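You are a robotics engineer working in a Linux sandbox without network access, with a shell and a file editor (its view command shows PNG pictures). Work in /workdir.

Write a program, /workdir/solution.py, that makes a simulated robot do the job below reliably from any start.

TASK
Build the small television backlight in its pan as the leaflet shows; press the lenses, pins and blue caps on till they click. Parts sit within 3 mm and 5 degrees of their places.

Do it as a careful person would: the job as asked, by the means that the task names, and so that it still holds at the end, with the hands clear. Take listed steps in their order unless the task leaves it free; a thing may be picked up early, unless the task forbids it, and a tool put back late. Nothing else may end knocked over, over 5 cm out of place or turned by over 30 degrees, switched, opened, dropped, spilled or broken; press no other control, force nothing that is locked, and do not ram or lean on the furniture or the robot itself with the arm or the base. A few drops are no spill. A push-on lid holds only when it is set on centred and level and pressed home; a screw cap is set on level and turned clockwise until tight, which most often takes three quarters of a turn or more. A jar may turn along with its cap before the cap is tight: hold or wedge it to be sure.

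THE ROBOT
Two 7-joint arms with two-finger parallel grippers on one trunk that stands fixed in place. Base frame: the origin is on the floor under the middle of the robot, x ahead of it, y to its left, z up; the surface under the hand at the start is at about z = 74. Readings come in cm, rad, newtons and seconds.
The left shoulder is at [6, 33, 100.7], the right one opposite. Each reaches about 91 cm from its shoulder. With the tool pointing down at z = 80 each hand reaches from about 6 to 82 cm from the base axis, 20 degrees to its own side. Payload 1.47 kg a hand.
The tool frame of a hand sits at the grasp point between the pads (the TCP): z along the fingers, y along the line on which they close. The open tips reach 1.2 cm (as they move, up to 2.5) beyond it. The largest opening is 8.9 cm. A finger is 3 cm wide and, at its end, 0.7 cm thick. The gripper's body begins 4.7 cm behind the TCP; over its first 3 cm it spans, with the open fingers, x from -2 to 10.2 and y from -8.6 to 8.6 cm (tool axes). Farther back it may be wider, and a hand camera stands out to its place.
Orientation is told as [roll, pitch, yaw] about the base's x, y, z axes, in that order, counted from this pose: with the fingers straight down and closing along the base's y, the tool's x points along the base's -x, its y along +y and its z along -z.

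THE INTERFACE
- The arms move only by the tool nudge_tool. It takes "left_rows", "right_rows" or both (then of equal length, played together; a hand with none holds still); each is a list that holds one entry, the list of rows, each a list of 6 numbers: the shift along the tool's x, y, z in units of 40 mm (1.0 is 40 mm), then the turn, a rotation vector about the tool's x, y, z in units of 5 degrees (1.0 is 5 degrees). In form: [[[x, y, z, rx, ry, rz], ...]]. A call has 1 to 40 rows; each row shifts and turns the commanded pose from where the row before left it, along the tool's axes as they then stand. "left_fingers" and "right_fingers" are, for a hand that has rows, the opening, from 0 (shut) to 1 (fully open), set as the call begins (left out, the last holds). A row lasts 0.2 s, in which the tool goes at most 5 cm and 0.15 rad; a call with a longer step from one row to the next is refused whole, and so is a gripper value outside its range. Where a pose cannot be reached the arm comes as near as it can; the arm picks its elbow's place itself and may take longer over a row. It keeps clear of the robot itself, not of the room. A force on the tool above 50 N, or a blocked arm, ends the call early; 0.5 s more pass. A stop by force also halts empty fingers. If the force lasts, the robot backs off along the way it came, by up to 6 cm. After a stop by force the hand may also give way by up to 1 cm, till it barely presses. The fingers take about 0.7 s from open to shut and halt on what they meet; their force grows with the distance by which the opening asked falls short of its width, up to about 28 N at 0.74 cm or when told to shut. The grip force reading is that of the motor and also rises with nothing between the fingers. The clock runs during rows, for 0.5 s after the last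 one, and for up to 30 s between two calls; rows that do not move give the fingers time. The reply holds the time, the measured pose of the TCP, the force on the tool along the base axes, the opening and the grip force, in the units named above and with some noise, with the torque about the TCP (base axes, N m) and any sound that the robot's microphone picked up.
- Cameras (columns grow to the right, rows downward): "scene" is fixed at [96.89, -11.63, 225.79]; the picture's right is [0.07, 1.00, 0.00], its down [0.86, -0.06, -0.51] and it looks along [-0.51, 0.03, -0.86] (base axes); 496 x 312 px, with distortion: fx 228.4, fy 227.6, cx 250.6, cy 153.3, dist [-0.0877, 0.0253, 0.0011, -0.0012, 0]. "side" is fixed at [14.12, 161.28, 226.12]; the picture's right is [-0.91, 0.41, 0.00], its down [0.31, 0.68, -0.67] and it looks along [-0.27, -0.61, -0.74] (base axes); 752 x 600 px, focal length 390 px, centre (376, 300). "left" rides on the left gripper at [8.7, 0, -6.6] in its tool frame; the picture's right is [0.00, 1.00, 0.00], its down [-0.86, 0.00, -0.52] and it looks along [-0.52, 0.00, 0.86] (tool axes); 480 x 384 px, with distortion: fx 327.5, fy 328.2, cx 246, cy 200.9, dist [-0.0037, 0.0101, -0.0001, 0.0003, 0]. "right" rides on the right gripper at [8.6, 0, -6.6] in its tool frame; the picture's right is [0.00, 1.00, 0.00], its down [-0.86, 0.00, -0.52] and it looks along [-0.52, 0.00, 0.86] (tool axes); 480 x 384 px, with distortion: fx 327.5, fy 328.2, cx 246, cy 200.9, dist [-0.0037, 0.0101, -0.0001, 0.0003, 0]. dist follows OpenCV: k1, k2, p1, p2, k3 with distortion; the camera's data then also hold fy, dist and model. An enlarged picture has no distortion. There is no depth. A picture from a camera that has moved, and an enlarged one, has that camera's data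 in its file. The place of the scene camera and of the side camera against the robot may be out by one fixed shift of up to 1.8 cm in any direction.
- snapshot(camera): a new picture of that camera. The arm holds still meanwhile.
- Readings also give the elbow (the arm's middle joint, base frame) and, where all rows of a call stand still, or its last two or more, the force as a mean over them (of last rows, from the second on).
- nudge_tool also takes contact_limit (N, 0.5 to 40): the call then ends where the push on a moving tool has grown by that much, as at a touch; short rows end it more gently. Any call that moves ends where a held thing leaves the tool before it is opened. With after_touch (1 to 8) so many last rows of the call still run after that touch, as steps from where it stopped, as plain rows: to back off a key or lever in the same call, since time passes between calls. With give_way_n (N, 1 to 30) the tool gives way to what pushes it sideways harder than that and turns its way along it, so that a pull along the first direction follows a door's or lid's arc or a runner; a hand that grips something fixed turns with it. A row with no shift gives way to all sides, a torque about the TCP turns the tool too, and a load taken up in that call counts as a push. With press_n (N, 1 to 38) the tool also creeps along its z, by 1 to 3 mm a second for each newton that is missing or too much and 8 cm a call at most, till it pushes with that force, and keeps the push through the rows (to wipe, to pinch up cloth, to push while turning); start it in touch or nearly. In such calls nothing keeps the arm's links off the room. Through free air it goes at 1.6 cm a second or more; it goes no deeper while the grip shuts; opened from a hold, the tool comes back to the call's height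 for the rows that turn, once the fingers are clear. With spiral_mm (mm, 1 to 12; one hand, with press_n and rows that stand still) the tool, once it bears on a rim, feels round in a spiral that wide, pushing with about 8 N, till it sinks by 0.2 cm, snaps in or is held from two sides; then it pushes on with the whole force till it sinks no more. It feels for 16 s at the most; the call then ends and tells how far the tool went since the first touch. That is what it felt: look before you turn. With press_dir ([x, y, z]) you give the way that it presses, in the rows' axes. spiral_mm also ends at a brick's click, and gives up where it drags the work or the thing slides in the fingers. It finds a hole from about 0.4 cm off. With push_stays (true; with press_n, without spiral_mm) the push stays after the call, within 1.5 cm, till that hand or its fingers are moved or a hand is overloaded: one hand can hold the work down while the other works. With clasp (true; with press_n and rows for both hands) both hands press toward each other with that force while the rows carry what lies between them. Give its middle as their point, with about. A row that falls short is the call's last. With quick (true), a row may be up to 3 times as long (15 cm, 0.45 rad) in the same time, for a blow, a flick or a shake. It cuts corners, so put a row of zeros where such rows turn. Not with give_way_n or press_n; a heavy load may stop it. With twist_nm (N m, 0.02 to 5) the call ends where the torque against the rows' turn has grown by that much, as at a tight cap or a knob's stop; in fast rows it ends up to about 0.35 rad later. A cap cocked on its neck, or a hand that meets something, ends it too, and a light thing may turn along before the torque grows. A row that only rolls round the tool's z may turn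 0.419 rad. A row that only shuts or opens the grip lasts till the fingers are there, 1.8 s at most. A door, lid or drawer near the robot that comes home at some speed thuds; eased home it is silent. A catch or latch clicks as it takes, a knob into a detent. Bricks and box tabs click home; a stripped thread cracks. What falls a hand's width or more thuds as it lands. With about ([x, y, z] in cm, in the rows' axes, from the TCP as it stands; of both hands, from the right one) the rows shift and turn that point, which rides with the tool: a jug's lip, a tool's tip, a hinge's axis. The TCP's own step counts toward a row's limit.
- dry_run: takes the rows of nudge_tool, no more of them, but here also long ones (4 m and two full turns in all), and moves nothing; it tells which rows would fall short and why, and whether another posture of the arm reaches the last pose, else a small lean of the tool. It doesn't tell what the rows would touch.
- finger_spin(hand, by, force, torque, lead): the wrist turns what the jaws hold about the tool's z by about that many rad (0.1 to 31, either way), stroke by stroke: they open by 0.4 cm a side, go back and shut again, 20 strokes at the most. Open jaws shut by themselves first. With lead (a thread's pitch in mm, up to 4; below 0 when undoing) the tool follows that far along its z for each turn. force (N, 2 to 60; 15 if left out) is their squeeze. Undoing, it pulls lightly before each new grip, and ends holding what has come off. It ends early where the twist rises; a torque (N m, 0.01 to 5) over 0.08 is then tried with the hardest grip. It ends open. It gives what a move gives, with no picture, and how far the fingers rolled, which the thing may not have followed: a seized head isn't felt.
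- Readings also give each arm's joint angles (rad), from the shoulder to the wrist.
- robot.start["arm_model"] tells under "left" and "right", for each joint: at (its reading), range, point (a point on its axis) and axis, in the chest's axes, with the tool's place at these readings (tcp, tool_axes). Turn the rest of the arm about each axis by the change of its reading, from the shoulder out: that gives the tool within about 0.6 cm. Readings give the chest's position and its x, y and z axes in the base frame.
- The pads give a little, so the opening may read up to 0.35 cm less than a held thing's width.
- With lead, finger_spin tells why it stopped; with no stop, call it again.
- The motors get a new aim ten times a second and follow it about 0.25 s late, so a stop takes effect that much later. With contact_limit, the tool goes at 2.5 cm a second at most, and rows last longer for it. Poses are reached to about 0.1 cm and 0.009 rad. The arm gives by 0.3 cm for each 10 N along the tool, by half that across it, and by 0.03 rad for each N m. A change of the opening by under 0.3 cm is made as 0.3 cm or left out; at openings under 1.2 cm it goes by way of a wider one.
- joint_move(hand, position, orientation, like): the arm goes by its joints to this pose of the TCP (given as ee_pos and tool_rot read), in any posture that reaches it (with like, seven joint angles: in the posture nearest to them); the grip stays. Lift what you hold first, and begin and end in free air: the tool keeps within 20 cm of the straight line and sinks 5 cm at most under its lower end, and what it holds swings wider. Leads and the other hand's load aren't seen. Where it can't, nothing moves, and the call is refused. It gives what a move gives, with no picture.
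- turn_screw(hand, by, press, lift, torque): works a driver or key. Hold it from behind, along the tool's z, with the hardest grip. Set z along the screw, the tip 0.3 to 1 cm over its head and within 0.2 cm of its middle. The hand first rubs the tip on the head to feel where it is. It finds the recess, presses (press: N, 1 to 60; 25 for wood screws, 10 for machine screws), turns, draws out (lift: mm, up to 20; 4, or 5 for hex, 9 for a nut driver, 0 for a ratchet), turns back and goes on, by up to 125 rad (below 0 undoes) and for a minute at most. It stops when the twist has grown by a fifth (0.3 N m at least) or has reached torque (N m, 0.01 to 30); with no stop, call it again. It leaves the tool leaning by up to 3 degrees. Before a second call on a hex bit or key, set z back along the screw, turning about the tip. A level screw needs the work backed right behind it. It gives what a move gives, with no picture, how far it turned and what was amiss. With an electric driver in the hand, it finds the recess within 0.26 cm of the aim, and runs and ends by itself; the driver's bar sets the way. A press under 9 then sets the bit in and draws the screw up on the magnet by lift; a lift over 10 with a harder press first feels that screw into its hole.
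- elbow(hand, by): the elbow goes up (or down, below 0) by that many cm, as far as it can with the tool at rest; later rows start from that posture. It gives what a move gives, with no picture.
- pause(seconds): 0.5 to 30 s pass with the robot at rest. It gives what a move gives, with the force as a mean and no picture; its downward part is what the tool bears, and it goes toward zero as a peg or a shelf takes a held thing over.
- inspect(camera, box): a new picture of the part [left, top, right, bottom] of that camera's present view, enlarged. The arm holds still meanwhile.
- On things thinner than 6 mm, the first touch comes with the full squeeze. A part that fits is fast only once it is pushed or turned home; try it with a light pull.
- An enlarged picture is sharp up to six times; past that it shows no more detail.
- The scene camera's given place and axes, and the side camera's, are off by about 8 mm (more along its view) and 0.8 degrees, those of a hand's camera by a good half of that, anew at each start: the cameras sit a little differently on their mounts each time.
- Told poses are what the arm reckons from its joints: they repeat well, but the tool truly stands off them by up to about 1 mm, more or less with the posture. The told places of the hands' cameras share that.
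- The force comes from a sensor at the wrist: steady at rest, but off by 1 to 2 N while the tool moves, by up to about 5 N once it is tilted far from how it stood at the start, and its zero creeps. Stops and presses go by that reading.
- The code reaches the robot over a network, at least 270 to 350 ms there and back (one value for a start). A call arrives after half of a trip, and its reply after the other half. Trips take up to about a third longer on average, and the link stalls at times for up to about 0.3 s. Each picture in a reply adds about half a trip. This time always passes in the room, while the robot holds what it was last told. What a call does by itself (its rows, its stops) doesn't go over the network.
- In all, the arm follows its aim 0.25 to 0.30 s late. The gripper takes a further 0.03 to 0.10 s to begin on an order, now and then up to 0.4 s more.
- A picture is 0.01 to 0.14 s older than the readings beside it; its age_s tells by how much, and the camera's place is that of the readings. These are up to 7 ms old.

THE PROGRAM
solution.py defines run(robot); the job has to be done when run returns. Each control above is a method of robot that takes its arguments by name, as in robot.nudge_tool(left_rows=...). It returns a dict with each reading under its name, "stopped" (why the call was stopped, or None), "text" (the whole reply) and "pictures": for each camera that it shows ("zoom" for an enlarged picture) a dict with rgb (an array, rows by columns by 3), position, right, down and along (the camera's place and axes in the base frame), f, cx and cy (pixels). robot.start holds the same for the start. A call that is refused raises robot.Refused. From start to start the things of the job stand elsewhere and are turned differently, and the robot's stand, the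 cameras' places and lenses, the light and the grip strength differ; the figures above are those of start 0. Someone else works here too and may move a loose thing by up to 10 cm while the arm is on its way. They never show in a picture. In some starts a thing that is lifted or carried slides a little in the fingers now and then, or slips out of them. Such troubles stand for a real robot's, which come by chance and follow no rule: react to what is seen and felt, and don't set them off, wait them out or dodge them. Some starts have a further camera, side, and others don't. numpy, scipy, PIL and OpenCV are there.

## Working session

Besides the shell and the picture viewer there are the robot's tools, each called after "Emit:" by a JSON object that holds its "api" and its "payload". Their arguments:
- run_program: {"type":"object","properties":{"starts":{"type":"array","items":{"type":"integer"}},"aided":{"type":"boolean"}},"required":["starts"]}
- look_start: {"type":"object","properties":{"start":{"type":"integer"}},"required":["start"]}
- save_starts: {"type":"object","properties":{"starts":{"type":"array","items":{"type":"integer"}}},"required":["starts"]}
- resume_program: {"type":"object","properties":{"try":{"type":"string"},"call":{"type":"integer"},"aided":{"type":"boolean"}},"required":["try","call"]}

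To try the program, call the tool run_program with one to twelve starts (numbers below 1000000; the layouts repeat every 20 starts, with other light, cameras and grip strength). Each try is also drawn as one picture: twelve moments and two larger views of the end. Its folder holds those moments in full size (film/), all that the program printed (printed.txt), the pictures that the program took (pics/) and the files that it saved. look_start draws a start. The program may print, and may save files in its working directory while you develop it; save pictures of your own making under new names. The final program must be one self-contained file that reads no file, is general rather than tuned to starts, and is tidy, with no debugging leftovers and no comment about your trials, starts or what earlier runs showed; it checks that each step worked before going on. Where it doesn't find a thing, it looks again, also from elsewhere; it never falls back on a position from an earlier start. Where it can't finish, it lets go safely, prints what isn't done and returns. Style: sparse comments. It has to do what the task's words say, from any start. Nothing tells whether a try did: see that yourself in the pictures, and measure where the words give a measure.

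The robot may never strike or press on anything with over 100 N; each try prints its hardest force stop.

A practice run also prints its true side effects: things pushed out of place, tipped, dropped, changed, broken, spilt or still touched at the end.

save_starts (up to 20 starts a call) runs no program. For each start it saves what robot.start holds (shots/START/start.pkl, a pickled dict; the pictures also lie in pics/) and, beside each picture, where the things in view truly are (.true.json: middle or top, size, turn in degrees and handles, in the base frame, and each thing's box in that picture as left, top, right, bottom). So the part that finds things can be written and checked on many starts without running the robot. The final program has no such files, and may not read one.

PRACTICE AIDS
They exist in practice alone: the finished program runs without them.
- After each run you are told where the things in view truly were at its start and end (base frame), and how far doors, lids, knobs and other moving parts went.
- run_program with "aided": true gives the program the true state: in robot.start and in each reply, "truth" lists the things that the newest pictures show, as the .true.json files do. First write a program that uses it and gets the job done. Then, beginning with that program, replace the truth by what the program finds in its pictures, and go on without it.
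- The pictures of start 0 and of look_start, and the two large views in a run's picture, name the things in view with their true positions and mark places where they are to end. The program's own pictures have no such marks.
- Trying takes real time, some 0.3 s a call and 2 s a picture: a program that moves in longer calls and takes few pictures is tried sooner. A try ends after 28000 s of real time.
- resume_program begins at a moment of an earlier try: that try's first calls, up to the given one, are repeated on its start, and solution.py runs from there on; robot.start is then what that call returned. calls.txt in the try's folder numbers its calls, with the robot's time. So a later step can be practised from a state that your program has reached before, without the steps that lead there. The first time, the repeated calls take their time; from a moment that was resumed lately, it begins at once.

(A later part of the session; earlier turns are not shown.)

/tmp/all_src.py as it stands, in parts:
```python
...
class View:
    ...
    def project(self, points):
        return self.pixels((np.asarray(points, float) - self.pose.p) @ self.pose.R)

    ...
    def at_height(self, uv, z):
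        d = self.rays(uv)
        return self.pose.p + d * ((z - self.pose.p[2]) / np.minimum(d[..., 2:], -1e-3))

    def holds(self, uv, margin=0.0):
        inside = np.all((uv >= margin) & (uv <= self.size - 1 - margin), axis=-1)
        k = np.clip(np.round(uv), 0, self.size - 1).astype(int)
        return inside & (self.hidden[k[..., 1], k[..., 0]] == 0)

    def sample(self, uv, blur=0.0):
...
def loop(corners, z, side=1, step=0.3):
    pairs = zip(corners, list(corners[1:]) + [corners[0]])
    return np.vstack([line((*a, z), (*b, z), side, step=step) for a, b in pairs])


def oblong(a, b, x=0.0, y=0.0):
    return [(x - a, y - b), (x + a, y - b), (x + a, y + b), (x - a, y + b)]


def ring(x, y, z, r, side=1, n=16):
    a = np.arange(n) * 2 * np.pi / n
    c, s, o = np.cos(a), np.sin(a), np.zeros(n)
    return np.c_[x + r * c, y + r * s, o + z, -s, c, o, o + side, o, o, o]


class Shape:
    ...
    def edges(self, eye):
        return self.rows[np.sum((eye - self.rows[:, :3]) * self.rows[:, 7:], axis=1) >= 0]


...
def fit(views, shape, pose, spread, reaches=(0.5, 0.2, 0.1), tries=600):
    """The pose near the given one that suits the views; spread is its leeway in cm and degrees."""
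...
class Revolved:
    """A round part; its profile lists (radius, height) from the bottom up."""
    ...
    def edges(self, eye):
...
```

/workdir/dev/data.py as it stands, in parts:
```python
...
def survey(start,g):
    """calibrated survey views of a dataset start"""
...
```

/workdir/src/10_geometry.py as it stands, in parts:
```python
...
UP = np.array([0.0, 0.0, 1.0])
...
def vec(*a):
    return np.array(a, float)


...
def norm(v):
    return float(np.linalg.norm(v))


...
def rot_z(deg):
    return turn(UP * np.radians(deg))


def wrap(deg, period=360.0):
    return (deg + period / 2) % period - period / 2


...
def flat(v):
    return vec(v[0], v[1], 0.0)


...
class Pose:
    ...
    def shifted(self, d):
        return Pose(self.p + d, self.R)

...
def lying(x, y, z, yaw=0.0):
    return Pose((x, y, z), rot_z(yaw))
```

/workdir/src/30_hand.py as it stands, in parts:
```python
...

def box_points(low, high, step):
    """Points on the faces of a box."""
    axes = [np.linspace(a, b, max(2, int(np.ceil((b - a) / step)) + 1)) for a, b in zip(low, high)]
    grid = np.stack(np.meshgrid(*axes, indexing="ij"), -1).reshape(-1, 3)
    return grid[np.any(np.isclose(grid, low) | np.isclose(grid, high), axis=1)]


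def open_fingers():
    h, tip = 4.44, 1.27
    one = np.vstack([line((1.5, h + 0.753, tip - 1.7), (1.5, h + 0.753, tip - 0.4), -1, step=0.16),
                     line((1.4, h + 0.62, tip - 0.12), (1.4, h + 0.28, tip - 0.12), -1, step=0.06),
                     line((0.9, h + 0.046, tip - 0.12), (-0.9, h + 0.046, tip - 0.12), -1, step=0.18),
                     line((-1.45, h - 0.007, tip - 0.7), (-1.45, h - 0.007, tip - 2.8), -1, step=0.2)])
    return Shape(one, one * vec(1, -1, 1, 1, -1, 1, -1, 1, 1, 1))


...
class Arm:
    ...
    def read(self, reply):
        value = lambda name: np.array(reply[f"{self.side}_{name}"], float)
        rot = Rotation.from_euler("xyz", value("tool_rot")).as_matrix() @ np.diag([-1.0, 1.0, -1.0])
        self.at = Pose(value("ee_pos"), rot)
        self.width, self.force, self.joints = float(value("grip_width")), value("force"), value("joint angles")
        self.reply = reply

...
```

Emit:
{"api": "run_program", "payload": {"starts": [14], "aided": true}}

```text
start 14: the program ran to its end; ended at 50 s after 37 calls; force stops 0; side effects: none; picture: runs/014_start14/film.png
truly, at the start (base frame, cm): small backlight pan middle [69.1, -17.8, 76.3], turned -92.0 degrees; short light strip middle [55.4, -38.8, 74.6], turned -85.0 degrees; short light strip middle [51.6, -34.9, 74.8], turned 66.0 degrees; short light strip middle [51.3, -51.8, 75.1], turned 52.0 degrees; small white reflector middle [80.5, 11.0, 74.9], turned 90.0 degrees; small diffuser middle [74.6, -44.5, 76.1], turned -90.0 degrees; black panel frame middle [56.5, -46.8, 74.4], turned -76.0 degrees; round lens middle [57.4, 18.9, 75.8], turned -88.0 degrees; round lens middle [57.6, 14.9, 75.8], turned -88.0 degrees; round lens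 middle [57.7, 10.9, 75.8], turned -88.0 degrees; round lens middle [62.4, 19.1, 75.8], turned -88.0 degrees; round lens middle [62.5, 15.1, 75.8], turned -88.0 degrees; round lens middle [62.7, 11.1, 75.8], turned -88.0 degrees; support pin middle [50.3, 19.3, 74.5], turned -42.0 degrees; support pin middle [53.4, 8.3, 74.5], turned 176.0 degrees; blue push cap middle [53.1, -1.4, 74.6], turned 3.0 degrees
truly, at the end (base frame, cm): small backlight pan middle [69.1, -17.8, 76.3], turned -92.0 degrees; short light strip middle [55.4, -38.8, 74.6], turned -85.0 degrees; short light strip middle [51.6, -34.9, 74.8], turned 66.0 degrees; short light strip middle [51.3, -51.8, 75.1], turned 52.0 degrees; small white reflector middle [80.5, 11.0, 74.9], turned 90.0 degrees; small diffuser middle [74.6, -44.5, 76.1], turned -90.0 degrees; black panel frame middle [56.5, -46.8, 74.4], turned -76.0 degrees; round lens middle [57.4, 18.9, 75.8], turned -88.0 degrees; round lens middle [57.6, 14.9, 75.8], turned -88.0 degrees; round lens middle [57.7, 10.9, 75.8], turned -88.0 degrees; round lens middle [62.4, 19.1, 75.8], turned -88.0 degrees; round lens middle [62.5, 15.1, 75.8], turned -88.0 degrees; round lens middle [62.7, 11.1, 75.8], turned -88.0 degrees; support pin middle [50.3, 19.3, 74.5], turned -42.0 degrees; support pin middle [53.4, 8.3, 74.5], turned 176.0 degrees; blue push cap middle [53.1, -1.4, 74.6], turned 3.0 degrees
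11  0.115  1.97  -1.258  0.19   1.408]
y [ 0.04 -0.04  0.01] [ 0.14   0.123 -0.222] [ 0.133  0.511  0.115  1.97  -1.258  0.19   1.408]
y [ 0.04  -0.015  0.01 ] [ 0.14   0.123 -0.222] [ 0.133  0.511  0.115  1.97  -1.258  0.19   1.408]
y [-0.01 -0.08  0.  ] [ 0.14   0.123 -0.222] [ 0.133  0.513  0.117  1.967 -1.255  0.192  1.407]
y [-0.01  -0.045  0.   ] [ 0.14   0.123 -0.222] [ 0.133  0.513  0.117  1.967 -1.255  0.192  1.407]
y [ 0.09 -0.07  0.01] [ 0.14   0.123 -0.222] [ 0.134  0.511  0.117  1.97  -1.258  0.192  1.41 ]
y [ 0.08  -0.045  0.   ] [ 0.14   0.123 -0.222] [ 0.134  0.511  0.117  1.969 -1.258  0.192  1.41 ]
y [ 0.01 -0.11  0.01] [ 0.14   0.123 -0.222] [ 0.134  0.513  0.119  1.967 -1.255  0.194  1.408]
y [ 0.01  -0.095  0.02 ] [ 0.14   0.123 -0.222] [ 0.136  0.513  0.117  1.967 -1.255  0.194  1.408]
y [ 0.01 -0.07  0.02] [ 0.14   0.123 -0.222] [ 0.136  0.513  0.117  1.967 -1.255  0.194  1.408]
z [ 0.   -0.07  0.03] [ 0.14   0.123 -0.107] [ 0.138  0.517  0.115  1.965 -1.26   0.192  1.414]
z [ 0.01 -0.07  0.05] [ 0.187  0.123 -0.189] [ 0.14   0.518  0.112  1.965 -1.264  0.19   1.419]
z [ 0.02 -0.07  0.07] [ 0.187  0.123 -0.189] [ 0.141  0.52   0.11   1.963 -1.269  0.188  1.422]
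z [ 0.02 -0.04  0.11] [ 0.141  0.008 -0.165] [ 0.143  0.524  0.108  1.962 -1.272  0.188  1.428]
z [ 0.01 -0.05  0.  ] [ 0.187  0.123 -0.131] [ 0.143  0.522  0.108  1.962 -1.272  0.188  1.428]
z [ 0.   -0.08  0.05] [ 0.187  0.123 -0.131] [ 0.145  0.525  0.105  1.96  -1.276  0.187  1.431]
(0, 0, 1) [ 0.03 -0.07  0.04] [ 0.187  0.123 -0.189] [ 0.136  0.511  0.11   1.97  -1.258  0.187  1.41 ]
(0, 0, 1) [ 0.   -0.12  0.05] [ 0.187  0.123 -0.189] [ 0.14   0.513  0.106  1.969 -1.257  0.185  1.41 ]
(0, 1, 0) [ 0.06 -0.14  0.1 ] [ 0.094  0.065 -0.197] [ 0.141  0.513  0.106  1.97  -1.257  0.185  1.41 ]
(0, -1, 0) [ 0.04 -0.01  0.02] [ 0.188  0.008 -0.074] [ 0.141  0.511  0.105  1.97  -1.251  0.185  1.405]
(1, 0, 0) [ 0.04 -0.02  0.09] [ 0.141  0.065 -0.222] [ 0.147  0.511  0.098  1.972 -1.257  0.182  1.41 ]
(0, 0, 0.3) [ 0.05 -0.07  0.06] [ 0.187  0.123 -0.189] [ 0.145  0.511  0.099  1.97  -1.253  0.183  1.407]
(0, 0, 3) [ 0.09 -0.07  0.08] [ 0.094  0.065 -0.255] [ 0.127  0.513  0.12   1.97  -1.269  0.19   1.417]
0.05 [ 0.02 -0.09  0.07] [ 0.187  0.066 -0.189] [ 0.129  0.513  0.119  1.969 -1.264  0.19   1.412]
0.2 [ 0.07 -0.12  0.03] [ 0.187  0.123 -0.189] [ 0.131  0.511  0.117  1.97  -1.262  0.19   1.412]
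['stopped', 'text', 'time', 'chest position', 'chest axes', 'truth', 'pictures']
```

```bash
cd /workdir
cat > src/24_parts.py <<'EOF'
FLOOR, BED, SOCKET, RIM, POST_TOP = 0.3, 0.55, 0.8, 2.7, 4.7
BEDS = (-6.4, 0.0, 6.4)
LEDS = [(u, v) for u in BEDS for v in (-2.7, 2.7)]
PEGS = [(u, v) for u in BEDS for v in (-4.5, 4.5)]
SOCKETS = [(-3.2, 0.0), (3.2, 0.0)]
POSTS = [(u, v) for u in (-10.6, 10.6) for v in (-6.6, 6.6)]
STANDS = [(u, v) for u in (-10.0, -6.0, -2.0) for v in (-2.5, 2.5)]


def slab(a, b, z, x=0.0, y=0.0):
    """Points that cover a level oblong."""
    u, v = np.meshgrid(np.linspace(-a, a, int(a / 0.035) + 2), np.linspace(-b, b, int(b / 0.035) + 2))
    return np.c_[u.ravel() + x, v.ravel() + y, np.zeros(u.size) + z]


def disc(r, z, x=0.0, y=0.0):
    points = slab(r, r, z)
    return points[np.hypot(points[:, 0], points[:, 1]) <= r] + (x, y, 0)


def border(a, b, width, z):
    points = slab(a, b, z)
    return points[(np.abs(points[:, 0]) >= a - width) | (np.abs(points[:, 1]) >= b - width)]


def spun(profile):
    heights = np.arange(profile[0][1], profile[-1][1] + 0.01, 0.06)
    radii = np.interp(heights, [z + 1e-4 * k for k, (_, z) in enumerate(profile)], [r for r, _ in profile])
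    return np.vstack([disc(r + 0.02, z) for r, z in zip(radii, heights)])


def facing(rows, way):
    rows[:, 7:] = way
    return rows


class Kind:
    """A kind of thing: its edges, points that cover it, and the height at which it is searched for."""

    def __init__(self, name, shape, solid, level=0.0, period=180):
        self.name, self.shape, self.solid, self.level, self.period = name, shape, np.vstack(solid), level, period
        self.hull = box_points(self.solid.min(0) * vec(1, 1, 0) + min(0, self.solid[:, 2].min()) * UP, self.solid.max(0), 99)
        self.middle = self.hull.mean(0)
        self.round = isinstance(shape, Revolved)


def round_kind(name, profile, *marks):
    return Kind(name, Revolved(profile, *marks), [spun(profile)], profile[-1][1] / 2)


def reflector_solid():
    points = slab(9.87, 5.87, 0)
    inside = np.minimum(9.87 - np.abs(points[:, 0]), 5.87 - np.abs(points[:, 1]))
    points[:, 2] = np.clip(2.0 - 2.05 * inside, 0.1, 1.78)
    return points


def diffuser_outline():
    half = [(-10.3, -7.12), (10.3, -7.12), (10.3, -6.3), (11.12, -6.3), (11.12, -1.22), (13.32, -1.22),
            (13.32, 1.22), (11.12, 1.22), (11.12, 6.3), (10.3, 6.3)]
    return half + [(-x, -y) for x, y in half]


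RIM_EDGES = np.vstack([loop(oblong(11.27, 7.27), RIM - 0.01), loop(oblong(10.01, 6.01), RIM - 0.01, -1)])
BED_EDGES = np.vstack([loop(oblong(0.51, 5.0, u), BED - 0.01) for u in BEDS]
                      + [ring(u, v, SOCKET, 0.21, -1, 8) for u, v in SOCKETS])
PAN = Kind("pan", Shape(RIM_EDGES, BED_EDGES),
           [slab(10, 6, FLOOR), border(11.3, 7.3, 1.3, RIM)] + [slab(0.5, 5.0, BED, u) for u in BEDS]
           + [disc(0.6, SOCKET, *p) for p in SOCKETS] + [disc(0.18, 1.1, *p) for p in PEGS]
           + [disc(0.27, POST_TOP, *p) for p in POSTS], RIM)
STRIP = Kind("strip", Shape(loop(oblong(5.096, 0.896), 0.16, step=0.25),
                            *[ring(u, 0, 0.16, 0.21, -1, 8) for u in (-4.5, 4.5)],
                            *[ring(u, 0, 0.2, 0.245, 0, 8) for u in (-2.7, 2.7)]),
             [slab(5.1, 0.9, 0.16), disc(0.25, 0.3, -2.7), disc(0.25, 0.3, 2.7)], 0.8)
REFLECTOR = Kind("reflector", Shape(loop(oblong(9.87, 5.87), 1.77),
                                    *[ring(u, v, 0.11, 1.01, 0, 20) for u, v in LEDS],
                                    *[ring(u, v, 0.11, 0.35, -1, 8) for u, v in PEGS],
                                    *[ring(u, v, 0.11, 0.31, -1, 8) for u, v in SOCKETS]),
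                 [reflector_solid()], 1.77)
DIFFUSER = Kind("diffuser", Shape(loop(diffuser_outline(), 0.15, step=0.25)),
                [slab(11.1, 6.3, 0.2), slab(10.3, 7.1, 0.2), slab(13.3, 1.2, 0.2)], 2.15)
FRAME = Kind("frame", Shape(loop(oblong(11.4, 7.4), 0.87, 0), loop(oblong(9.8, 5.8), 0.87, 0),
                            *[ring(u, v, 0.88, 0.3, -1, 10) for u, v in POSTS]), [border(11.4, 7.4, 1.6, 0.9)], 0.87)
BOARD = Kind("peg board", Shape(loop(oblong(12, 5), 0.8), *[ring(2.0, v, 1.3, 0.6, -1, 12) for v in (-2.5, 2.5)],
                                *[ring(u, v, 1.0, 0.2, -1, 5) for u in (6.0, 10.0) for v in (-2.5, 2.5)]),
             [slab(12, 5, 0.8)] + [disc(0.6, 1.4, *p) for p in STANDS + [(2.0, -2.5), (2.0, 2.5)]]
             + [disc(0.25, 1.5, u, v) for u in (6.0, 10.0) for v in (-2.5, 2.5)], 0.8, 360)
REST = Kind("strip rest", Shape(loop(oblong(7.8, 4.8), 0.8), *[loop(oblong(7.3, 0.4, 0, v), 1.6) for v in (-4.0, 4.0)]),
            [slab(7.8, 4.8, 0.8)] + [slab(7.3, 0.4, 1.6, 0, v) for v in (-4.0, 4.0)], 0.8)
LENS = round_kind("lens", [(0.88, 0.0), (0.88, 0.6), (0.72, 0.79)])
PIN = round_kind("pin", [(0.096, -0.48), (0.2, -0.33), (0.2, 0.0), (0.7, 0.0), (0.7, 0.13), (0.42, 0.13),
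                         (0.42, 1.07), (0.39, 1.07), (0.07, 1.72)])
CAP = round_kind("cap", [(0.65, 0.0), (0.65, 1.19)], facing(ring(0, 0, 0, 0.39, 0, 20), -UP))
EOF
python3 - <<'EOF'
s=open('/workdir/src/30_hand.py').read()
a=s.index("def box_points"); b=s.index("def open_fingers")
g=open('/workdir/src/10_geometry.py').read()
open('/workdir/src/10_geometry.py','w').write(g.rstrip('\n')+'\n\n\n'+s[a:b].rstrip('\n')+'\n')
open('/workdir/src/30_hand.py','w').write(s[:a]+s[b:])
EOF
cat > src/26_survey.py <<'EOF'
AREA = (vec(34.0, -80.0), vec(98.0, 52.0))


def grid(step, z):
    x, y = np.meshgrid(*[np.arange(a, b, step) for a, b in zip(*AREA)], indexing="ij")
    return np.stack([x, y, np.full_like(x, z)], -1)


def plan_views(views, step, z, blur=0.0):
    """Each view laid flat at height z: its colours, where it has any, and where it looks the most steeply."""
    points = grid(step, z)
    layers, slants = [], []
    for view in views:
        uv = view.project(points)
        valid = view.holds(uv, 1) & ((points - view.pose.p) @ view.pose.axis > 5)
        valid = cv2.erode(valid.astype(np.uint8), np.ones((5, 5), np.uint8)) > 0
        layers.append((view.sample(uv, blur), valid))
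        slants.append(np.where(valid, np.linalg.norm((points - view.pose.p)[..., :2], axis=-1), 1e3))
    steepest = np.argmin(slants, axis=0)
    return [(image, valid, valid & (steepest == k)) for k, (image, valid) in enumerate(layers)]


def peaks(score, radius, count, floor):
    score = score.astype(np.float32)
    top = (score >= cv2.dilate(score, np.ones((2 * radius + 1,) * 2, np.uint8))) & (score > floor)
    return sorted(map(tuple, np.argwhere(top)), key=lambda k: -score[k])[:count]


def outlines(views, kind, table, count, step=0.2):
    """Places and turns at which the kind's outline shows best."""
    z = table + kind.level
    slope = np.zeros(grid(step, z).shape[:2] + (2,), np.float32)
    for image, _, mine in plan_views(views, step, z, 0.8):
        grey = image @ np.float32([0.5, 0.35, 0.15])
        slope[mine] = np.stack([cv2.Sobel(grey, cv2.CV_32F, *d, scale=0.25) for d in ((0, 1), (1, 0))], -1)[mine]
    slope /= np.sqrt(np.sum(slope ** 2, -1, keepdims=True) + 8.0 ** 2)
    ways = [np.maximum(slope @ np.float32([np.cos(a), np.sin(a)]), 0) ** 4 for a in np.arange(24) * np.pi / 12]
    ways += [np.maximum(ways[k], ways[(k + 12) % 24]) for k in range(24)]
    pad, (nx, ny) = int(16 / step), slope.shape[:2]
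    ways = [np.pad(cv2.blur(cv2.dilate(w, np.ones((3, 3), np.uint8)), (3, 3)), pad) for w in ways]
    rows = kind.shape.edges(1e3 * UP)
    rows = rows[::max(1, len(rows) // 90)]
    best, turns = np.zeros((nx, ny), np.float32), np.zeros((nx, ny))
    for yaw in np.arange(0, kind.period, 3.0):
        cells = np.round(rows[:, :3] @ rot_z(yaw).T / step).astype(int) + pad
        bins = np.round((np.degrees(np.arctan2(rows[:, 4], rows[:, 3])) + yaw + np.where(rows[:, 6] < 0, -90, 90)) / 15)
        score = np.zeros((nx, ny), np.float32)
        for (i, j, _), k in zip(cells, bins.astype(int) % 24 + 24 * (rows[:, 6] == 0)):
            score += ways[k][i:i + nx, j:j + ny]
        turns[score > best] = yaw
        best = np.maximum(best, score)
    return [lying(*(AREA[0] + step * np.array(k)), table, turns[k]) for k in peaks(best / len(rows), 4, count, 0.2)]


def showing(views, kind, pose, count=4):
    """The views that show the most of a thing, the nearest first."""
    corners = pose(np.vstack([kind.hull, kind.middle]))
    shares = [np.mean(v.holds(v.project(corners))) for v in views]
    order = sorted(range(len(views)), key=lambda k: norm(views[k].pose.p - pose.p) - 20 * shares[k])
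    return [views[k] for k in order if shares[k] > 0.3][:count]


def find_large(views, kind, table):
    base = 2.0 if kind is DIFFUSER else 0.0
    found = []
    for guess in outlines(views, kind, table, 5):
        guess = guess.shifted(base * UP)
        near = showing(views, kind, guess)
        if near:
            found.append(fit(near, kind.shape, guess, (0.5, 0.5, 0.1, 0.4, 0.4, 2.5), (0.9, 0.35, 0.15)))
    return max(found, key=lambda pose: pose.score, default=None)


def tint(views, points):
    """The mean colour at each of the points, over the views that show it."""
    total, count = 0, 0
    for view in views:
        uv = view.project(points)
        total = total + view.sample(uv[None], 0.5)[0] * view.holds(uv)[:, None]
        count = count + view.holds(uv)[:, None]
    return total / np.maximum(count, 1) + 1


def lit(views, pose):
    """How clearly each of a strip's two LEDs stands out in yellow."""
    colour = tint(views, pose([(u + d, 0, 0.25) for u in (-2.7, 2.7) for d in (0, -0.7, 0.7)]))
    yellow = np.log(colour[:, :2].mean(1) / colour[:, 2]).reshape(2, 3)
    return yellow[:, 0] - yellow[:, 1:].max(1)


def find_strips(views, table):
    found = []
    for guess in outlines(views, STRIP, table, 24):
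        near = showing(views, STRIP, guess.shifted(0.6 * UP), 3)
        if not near:
            continue
        fits = []
        for z in (0.0, 0.6, 1.3):
            p = near[0].at_height(near[0].project(guess.p + STRIP.level * UP), table + z + 0.16) - 0.16 * UP
            fits.append(fit(near, STRIP.shape, Pose(p, guess.R), (0.4, 0.4, 0.4, 9, 9, 3), (0.9, 0.45, 0.2, 0.12)))
        pose = max(fits, key=lambda f: f.score)
        pose.lit = lit(near, pose)
        if pose.score > 0.3 and pose.lit.max() > 0.08:
            found.append(pose)
    return distinct(found, 0.7)


def distinct(poses, apart):
    kept = []
    for pose in sorted(poses, key=lambda p: -p.score):
        if all(norm(flat(pose.p - other.p)) > apart for other in kept):
            kept.append(pose)
    return kept
EOF
cat > dev/t_large.py <<'EOF'
from shapefit import *
import time
g=globals(); out={}
for s in range(20,40):
    V,T=survey(s,g); V=[v for v in V if v.tag=='survey']; t0=time.time(); line_=f'{s}'
    out[s]={}
    for k,n in ((PAN,'pan'),(FRAME,'frame'),(DIFFUSER,'diffuser'),(REFLECTOR,'reflector'),(BOARD,None),(REST,None)):
        P=find_large(V,k,74.0); out[s][k.name]=(P.p,P.R)
        t=[t for t in T if n and n in t['name']]
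        line_+=f' | {k.name[:4]} {P.score:.2f} z{P.p[2]-74:.2f}'
        if t: line_+=f' e{norm(P.p[:2]-t[0]["centre"][:2]):.2f} {wrap(P.yaw-t[0]["yaw"],180):.1f}'
    print(line_,round(time.time()-t0,1),flush=True)
pickle.dump(out,open('dev/large.pkl','wb'))
EOF
time python3 dev/t_large.py
```

```text
20 | pan 0.75 z0.08 e0.07 0.4 | fram 0.62 z-0.02 e0.09 0.0 | diff 0.88 z1.97 e0.16 0.2 | refl 0.80 z0.09 e0.15 -0.0 | peg  0.64 z-0.16 | stri 0.55 z0.07 6.1
21 | pan 0.85 z0.08 e0.19 -0.5 | fram 0.78 z0.08 e0.19 -0.1 | diff 0.98 z1.95 e0.13 0.5 | refl 0.86 z0.01 e0.13 -0.2 | peg  0.71 z-0.24 | stri 0.61 z0.24 6.4
22 | pan 0.74 z0.17 e0.11 0.0 | fram 0.45 z-0.00 e34.19 3.0 | diff 0.94 z2.11 e0.12 -0.4 | refl 0.43 z-0.77 e38.93 3.0 | peg  0.85 z0.09 | stri 0.51 z0.05 5.9
23 | pan 0.80 z0.07 e0.04 0.4 | fram 0.79 z0.24 e0.08 0.0 | diff 0.98 z1.96 e0.06 0.1 | refl 0.95 z0.01 e0.09 -0.5 | peg  0.71 z-0.04 | stri 0.53 z-0.10 6.1
24 | pan 0.78 z0.15 e0.08 -0.3 | fram 0.62 z0.05 e0.02 -0.3 | diff 0.97 z2.07 e0.02 -0.5 | refl 0.88 z0.02 e0.05 -0.3 | peg  0.68 z-0.06 | stri 0.60 z0.05 6.1
25 | pan 0.83 z0.09 e0.08 0.2 | fram 0.77 z0.06 e0.21 -0.4 | diff 0.96 z1.92 e0.11 0.2 | refl 0.93 z0.01 e0.09 -0.3 | peg  0.69 z-0.10 | stri 0.59 z0.10 6.4
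26 | pan 0.87 z0.03 e0.10 -0.1 | fram 0.81 z0.05 e0.10 -0.0 | diff 0.96 z1.91 e0.06 0.0 | refl 0.94 z0.01 e0.16 -0.1 | peg  0.65 z-0.10 | stri 0.53 z0.01 6.0
27 | pan 0.83 z-0.00 e0.09 0.4 | fram 0.72 z0.04 e0.15 -0.5 | diff 0.98 z1.93 e0.10 -0.4 | refl 0.89 z0.06 e0.19 -0.5 | peg  0.65 z-0.11 | stri 0.59 z0.00 6.4
28 | pan 0.77 z0.09 e0.07 -0.3 | fram 0.74 z0.05 e0.07 0.0 | diff 0.98 z2.01 e0.08 -0.0 | refl 0.89 z0.21 e0.04 -0.5 | peg  0.69 z-0.03 | stri 0.53 z-0.10 6.4
29 | pan 0.85 z0.05 e0.06 0.5 | fram 0.75 z0.08 e0.07 -0.6 | diff 0.93 z1.92 e0.03 -0.1 | refl 0.97 z-0.02 e0.03 0.3 | peg  0.69 z-0.11 | stri 0.56 z-0.03 6.3
30 | pan 0.77 z0.16 e0.03 0.3 | fram 0.64 z0.06 e0.09 -0.0 | diff 0.93 z1.99 e0.07 -0.3 | refl 0.92 z0.03 e0.08 0.2 | peg  0.66 z-0.05 | stri 0.56 z0.05 6.1
31 | pan 0.80 z0.02 e0.01 0.3 | fram 0.69 z-0.00 e0.04 0.0 | diff 0.93 z2.01 e0.04 0.0 | refl 0.93 z0.03 e0.02 0.3 | peg  0.67 z-0.18 | stri 0.52 z0.04 6.1
32 | pan 0.82 z0.07 e0.02 -0.1 | fram 0.71 z0.08 e0.13 0.4 | diff 0.96 z1.95 e0.07 -0.1 | refl 0.96 z0.03 e0.06 0.5 | peg  0.66 z-0.17 | stri 0.50 z0.02 6.2
33 | pan 0.71 z0.03 e0.18 0.4 | fram 0.72 z-0.02 e0.13 0.2 | diff 0.97 z1.97 e0.16 0.3 | refl 0.82 z0.18 e0.20 0.4 | peg  0.54 z0.07 | stri 0.60 z-0.12 6.3
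34 | pan 0.87 z0.07 e0.09 -0.0 | fram 0.71 z0.10 e0.03 -0.1 | diff 0.96 z1.99 e0.05 0.0 | refl 0.95 z0.10 e0.04 -0.1 | peg  0.72 z-0.13 | stri 0.62 z0.27 6.2
35 | pan 0.74 z0.16 e0.00 -0.2 | fram 0.79 z0.07 e0.12 0.3 | diff 0.97 z2.04 e0.17 -0.1 | refl 0.94 z0.09 e0.09 -0.4 | peg  0.65 z-0.17 | stri 0.56 z0.34 6.5
36 | pan 0.81 z0.11 e0.09 -0.1 | fram 0.70 z0.09 e0.04 -0.1 | diff 0.97 z2.07 e0.09 0.4 | refl 0.81 z-0.04 e0.23 -0.2 | peg  0.69 z-0.08 | stri 0.55 z0.05 6.5
37 | pan 0.52 z-0.08 e0.06 0.0 | fram 0.64 z0.02 e0.10 0.0 | diff 0.74 z2.09 e0.18 -0.5 | refl 0.96 z0.05 e0.04 0.4 | peg  0.69 z-0.12 | stri 0.46 z0.20 6.1
38 | pan 0.76 z0.11 e0.16 0.5 | fram 0.68 z-0.10 e0.19 0.2 | diff 0.88 z1.95 e0.11 -0.3 | refl 0.80 z0.02 e0.11 0.3 | peg  0.59 z-0.05 | stri 0.56 z0.36 6.1
39 | pan 0.87 z0.07 e0.05 -0.4 | fram 0.75 z0.05 e0.09 0.2 | diff 0.97 z1.99 e0.07 0.1 | refl 0.89 z0.12 e0.03 0.3 | peg  0.70 z-0.09 | stri 0.57 z0.09 5.9
real	2m7.642s
user	2m49.629s
sys	0m3.002s
```

```bash
cd /workdir; ls -la . src dev runs; wc -l src/*.py
```

```text
.:
total 92
drwxr-xr-x  9 agent agent  4096 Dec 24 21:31 .
drwxr-xr-x 22 root  root   4096 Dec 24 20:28 ..
-rw-r--r--  1 agent agent 14805 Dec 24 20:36 alltruth.txt
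-rwxr-xr-x  1 agent agent   393 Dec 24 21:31 build.sh
drwxr-xr-x  2 agent agent  4096 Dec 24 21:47 dev
-rw-r--r--  1 agent agent   724 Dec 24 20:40 mont.py
drwxr-xr-x  2 agent agent  4096 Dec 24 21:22 out
drwxr-xr-x  2 agent agent  4096 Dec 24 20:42 pics
-rw-r--r--  1 agent agent  2814 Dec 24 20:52 probe_base.py
drwxr-xr-x 33 agent agent  4096 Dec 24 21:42 runs
drwxr-xr-x 22 agent agent  4096 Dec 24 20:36 shots
-rw-r--r--  1 agent agent 22994 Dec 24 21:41 solution.py
drwxr-xr-x  2 agent agent  4096 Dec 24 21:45 src
drwxr-xr-x  3 agent agent  4096 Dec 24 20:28 start0

dev:
total 92
drwxr-xr-x 2 agent agent  4096 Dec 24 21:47 .
drwxr-xr-x 9 agent agent  4096 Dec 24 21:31 ..
-rw-r--r-- 1 agent agent  2682 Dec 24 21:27 calib_right.pkl
-rw-r--r-- 1 agent agent  3322 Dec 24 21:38 close.py
-rw-r--r-- 1 agent agent  1757 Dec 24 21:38 data.py
-rw-r--r-- 1 agent agent  1944 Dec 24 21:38 dims.py
-rw-r--r-- 1 agent agent   751 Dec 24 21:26 draw.py
-rw-r--r-- 1 agent agent  1148 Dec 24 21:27 fing0.py
-rw-r--r-- 1 agent agent  1181 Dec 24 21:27 fing1.py
-rw-r--r-- 1 agent agent  1316 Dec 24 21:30 fing2.py
-rw-r--r-- 1 agent agent 19732 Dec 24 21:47 large.pkl
-rw-r--r-- 1 agent agent   879 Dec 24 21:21 mosaic.py
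-rw-r--r-- 1 agent agent   819 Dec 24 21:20 mounts.py
-rw-r--r-- 1 agent agent  3114 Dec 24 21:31 p_close.py
-rw-r--r-- 1 agent agent   801 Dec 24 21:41 p_ramp.py
-rw-r--r-- 1 agent agent   976 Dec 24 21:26 pan0.py
-rw-r--r-- 1 agent agent  1397 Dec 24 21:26 pan1.py
-rw-r--r-- 1 agent agent  2350 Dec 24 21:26 shapefit.py
-rw-r--r-- 1 agent agent   662 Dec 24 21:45 t_large.py

runs:
total 132
drwxr-xr-x 33 agent agent 4096 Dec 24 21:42 .
drwxr-xr-x  9 agent agent 4096 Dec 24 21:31 ..
drwxr-xr-x  4 agent agent 4096 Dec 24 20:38 002_start0
drwxr-xr-x  4 agent agent 4096 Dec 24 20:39 003_start0
drwxr-xr-x  4 agent agent 4096 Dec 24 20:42 004_start0
drwxr-xr-x  4 agent agent 4096 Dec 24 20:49 005_start0
drwxr-xr-x  4 agent agent 4096 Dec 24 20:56 006_start5
drwxr-xr-x  4 agent agent 4096 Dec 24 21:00 007_start5
drwxr-xr-x  4 agent agent 4096 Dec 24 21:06 008_start5
drwxr-xr-x  4 agent agent 4096 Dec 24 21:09 009_start20
drwxr-xr-x  4 agent agent 4096 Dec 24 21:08 009_start21
drwxr-xr-x  4 agent agent 4096 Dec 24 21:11 010_start20
drwxr-xr-x  4 agent agent 4096 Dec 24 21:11 010_start21
drwxr-xr-x  4 agent agent 4096 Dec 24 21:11 010_start22
drwxr-xr-x  4 agent agent 4096 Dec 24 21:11 010_start23
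drwxr-xr-x  4 agent agent 4096 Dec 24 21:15 011_start24
drwxr-xr-x  4 agent agent 4096 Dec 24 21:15 011_start25
drwxr-xr-x  4 agent agent 4096 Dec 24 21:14 011_start26
drwxr-xr-x  4 agent agent 4096 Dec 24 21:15 011_start27
drwxr-xr-x  4 agent agent 4096 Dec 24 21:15 011_start28
drwxr-xr-x  4 agent agent 4096 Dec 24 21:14 011_start29
drwxr-xr-x  4 agent agent 4096 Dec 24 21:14 011_start30
drwxr-xr-x  4 agent agent 4096 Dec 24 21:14 011_start31
drwxr-xr-x  4 agent agent 4096 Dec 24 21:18 012_start32
drwxr-xr-x  4 agent agent 4096 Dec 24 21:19 012_start33
drwxr-xr-x  4 agent agent 4096 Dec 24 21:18 012_start34
drwxr-xr-x  4 agent agent 4096 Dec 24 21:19 012_start35
drwxr-xr-x  4 agent agent 4096 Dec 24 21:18 012_start36
drwxr-xr-x  4 agent agent 4096 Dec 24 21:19 012_start37
drwxr-xr-x  4 agent agent 4096 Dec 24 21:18 012_start38
drwxr-xr-x  4 agent agent 4096 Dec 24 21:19 012_start39
drwxr-xr-x  4 agent agent 4096 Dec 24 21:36 013_start14
drwxr-xr-x  4 agent agent 4096 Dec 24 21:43 014_start14

src:
total 56
drwxr-xr-x 2 agent agent 4096 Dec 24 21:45 .
drwxr-xr-x 9 agent agent 4096 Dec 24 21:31 ..
-rw-r--r-- 1 agent agent 2643 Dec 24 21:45 10_geometry.py
-rw-r--r-- 1 agent agent 2583 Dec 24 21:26 20_view.py
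-rw-r--r-- 1 agent agent 8620 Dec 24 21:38 22_edges.py
-rw-r--r-- 1 agent agent 4933 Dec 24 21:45 24_parts.py
-rw-r--r-- 1 agent agent 5191 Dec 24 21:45 26_survey.py
-rw-r--r-- 1 agent agent 8339 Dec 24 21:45 30_hand.py
  109 src/10_geometry.py
   55 src/20_view.py
  170 src/22_edges.py
   93 src/24_parts.py
  113 src/26_survey.py
  170 src/30_hand.py
  710 total
```

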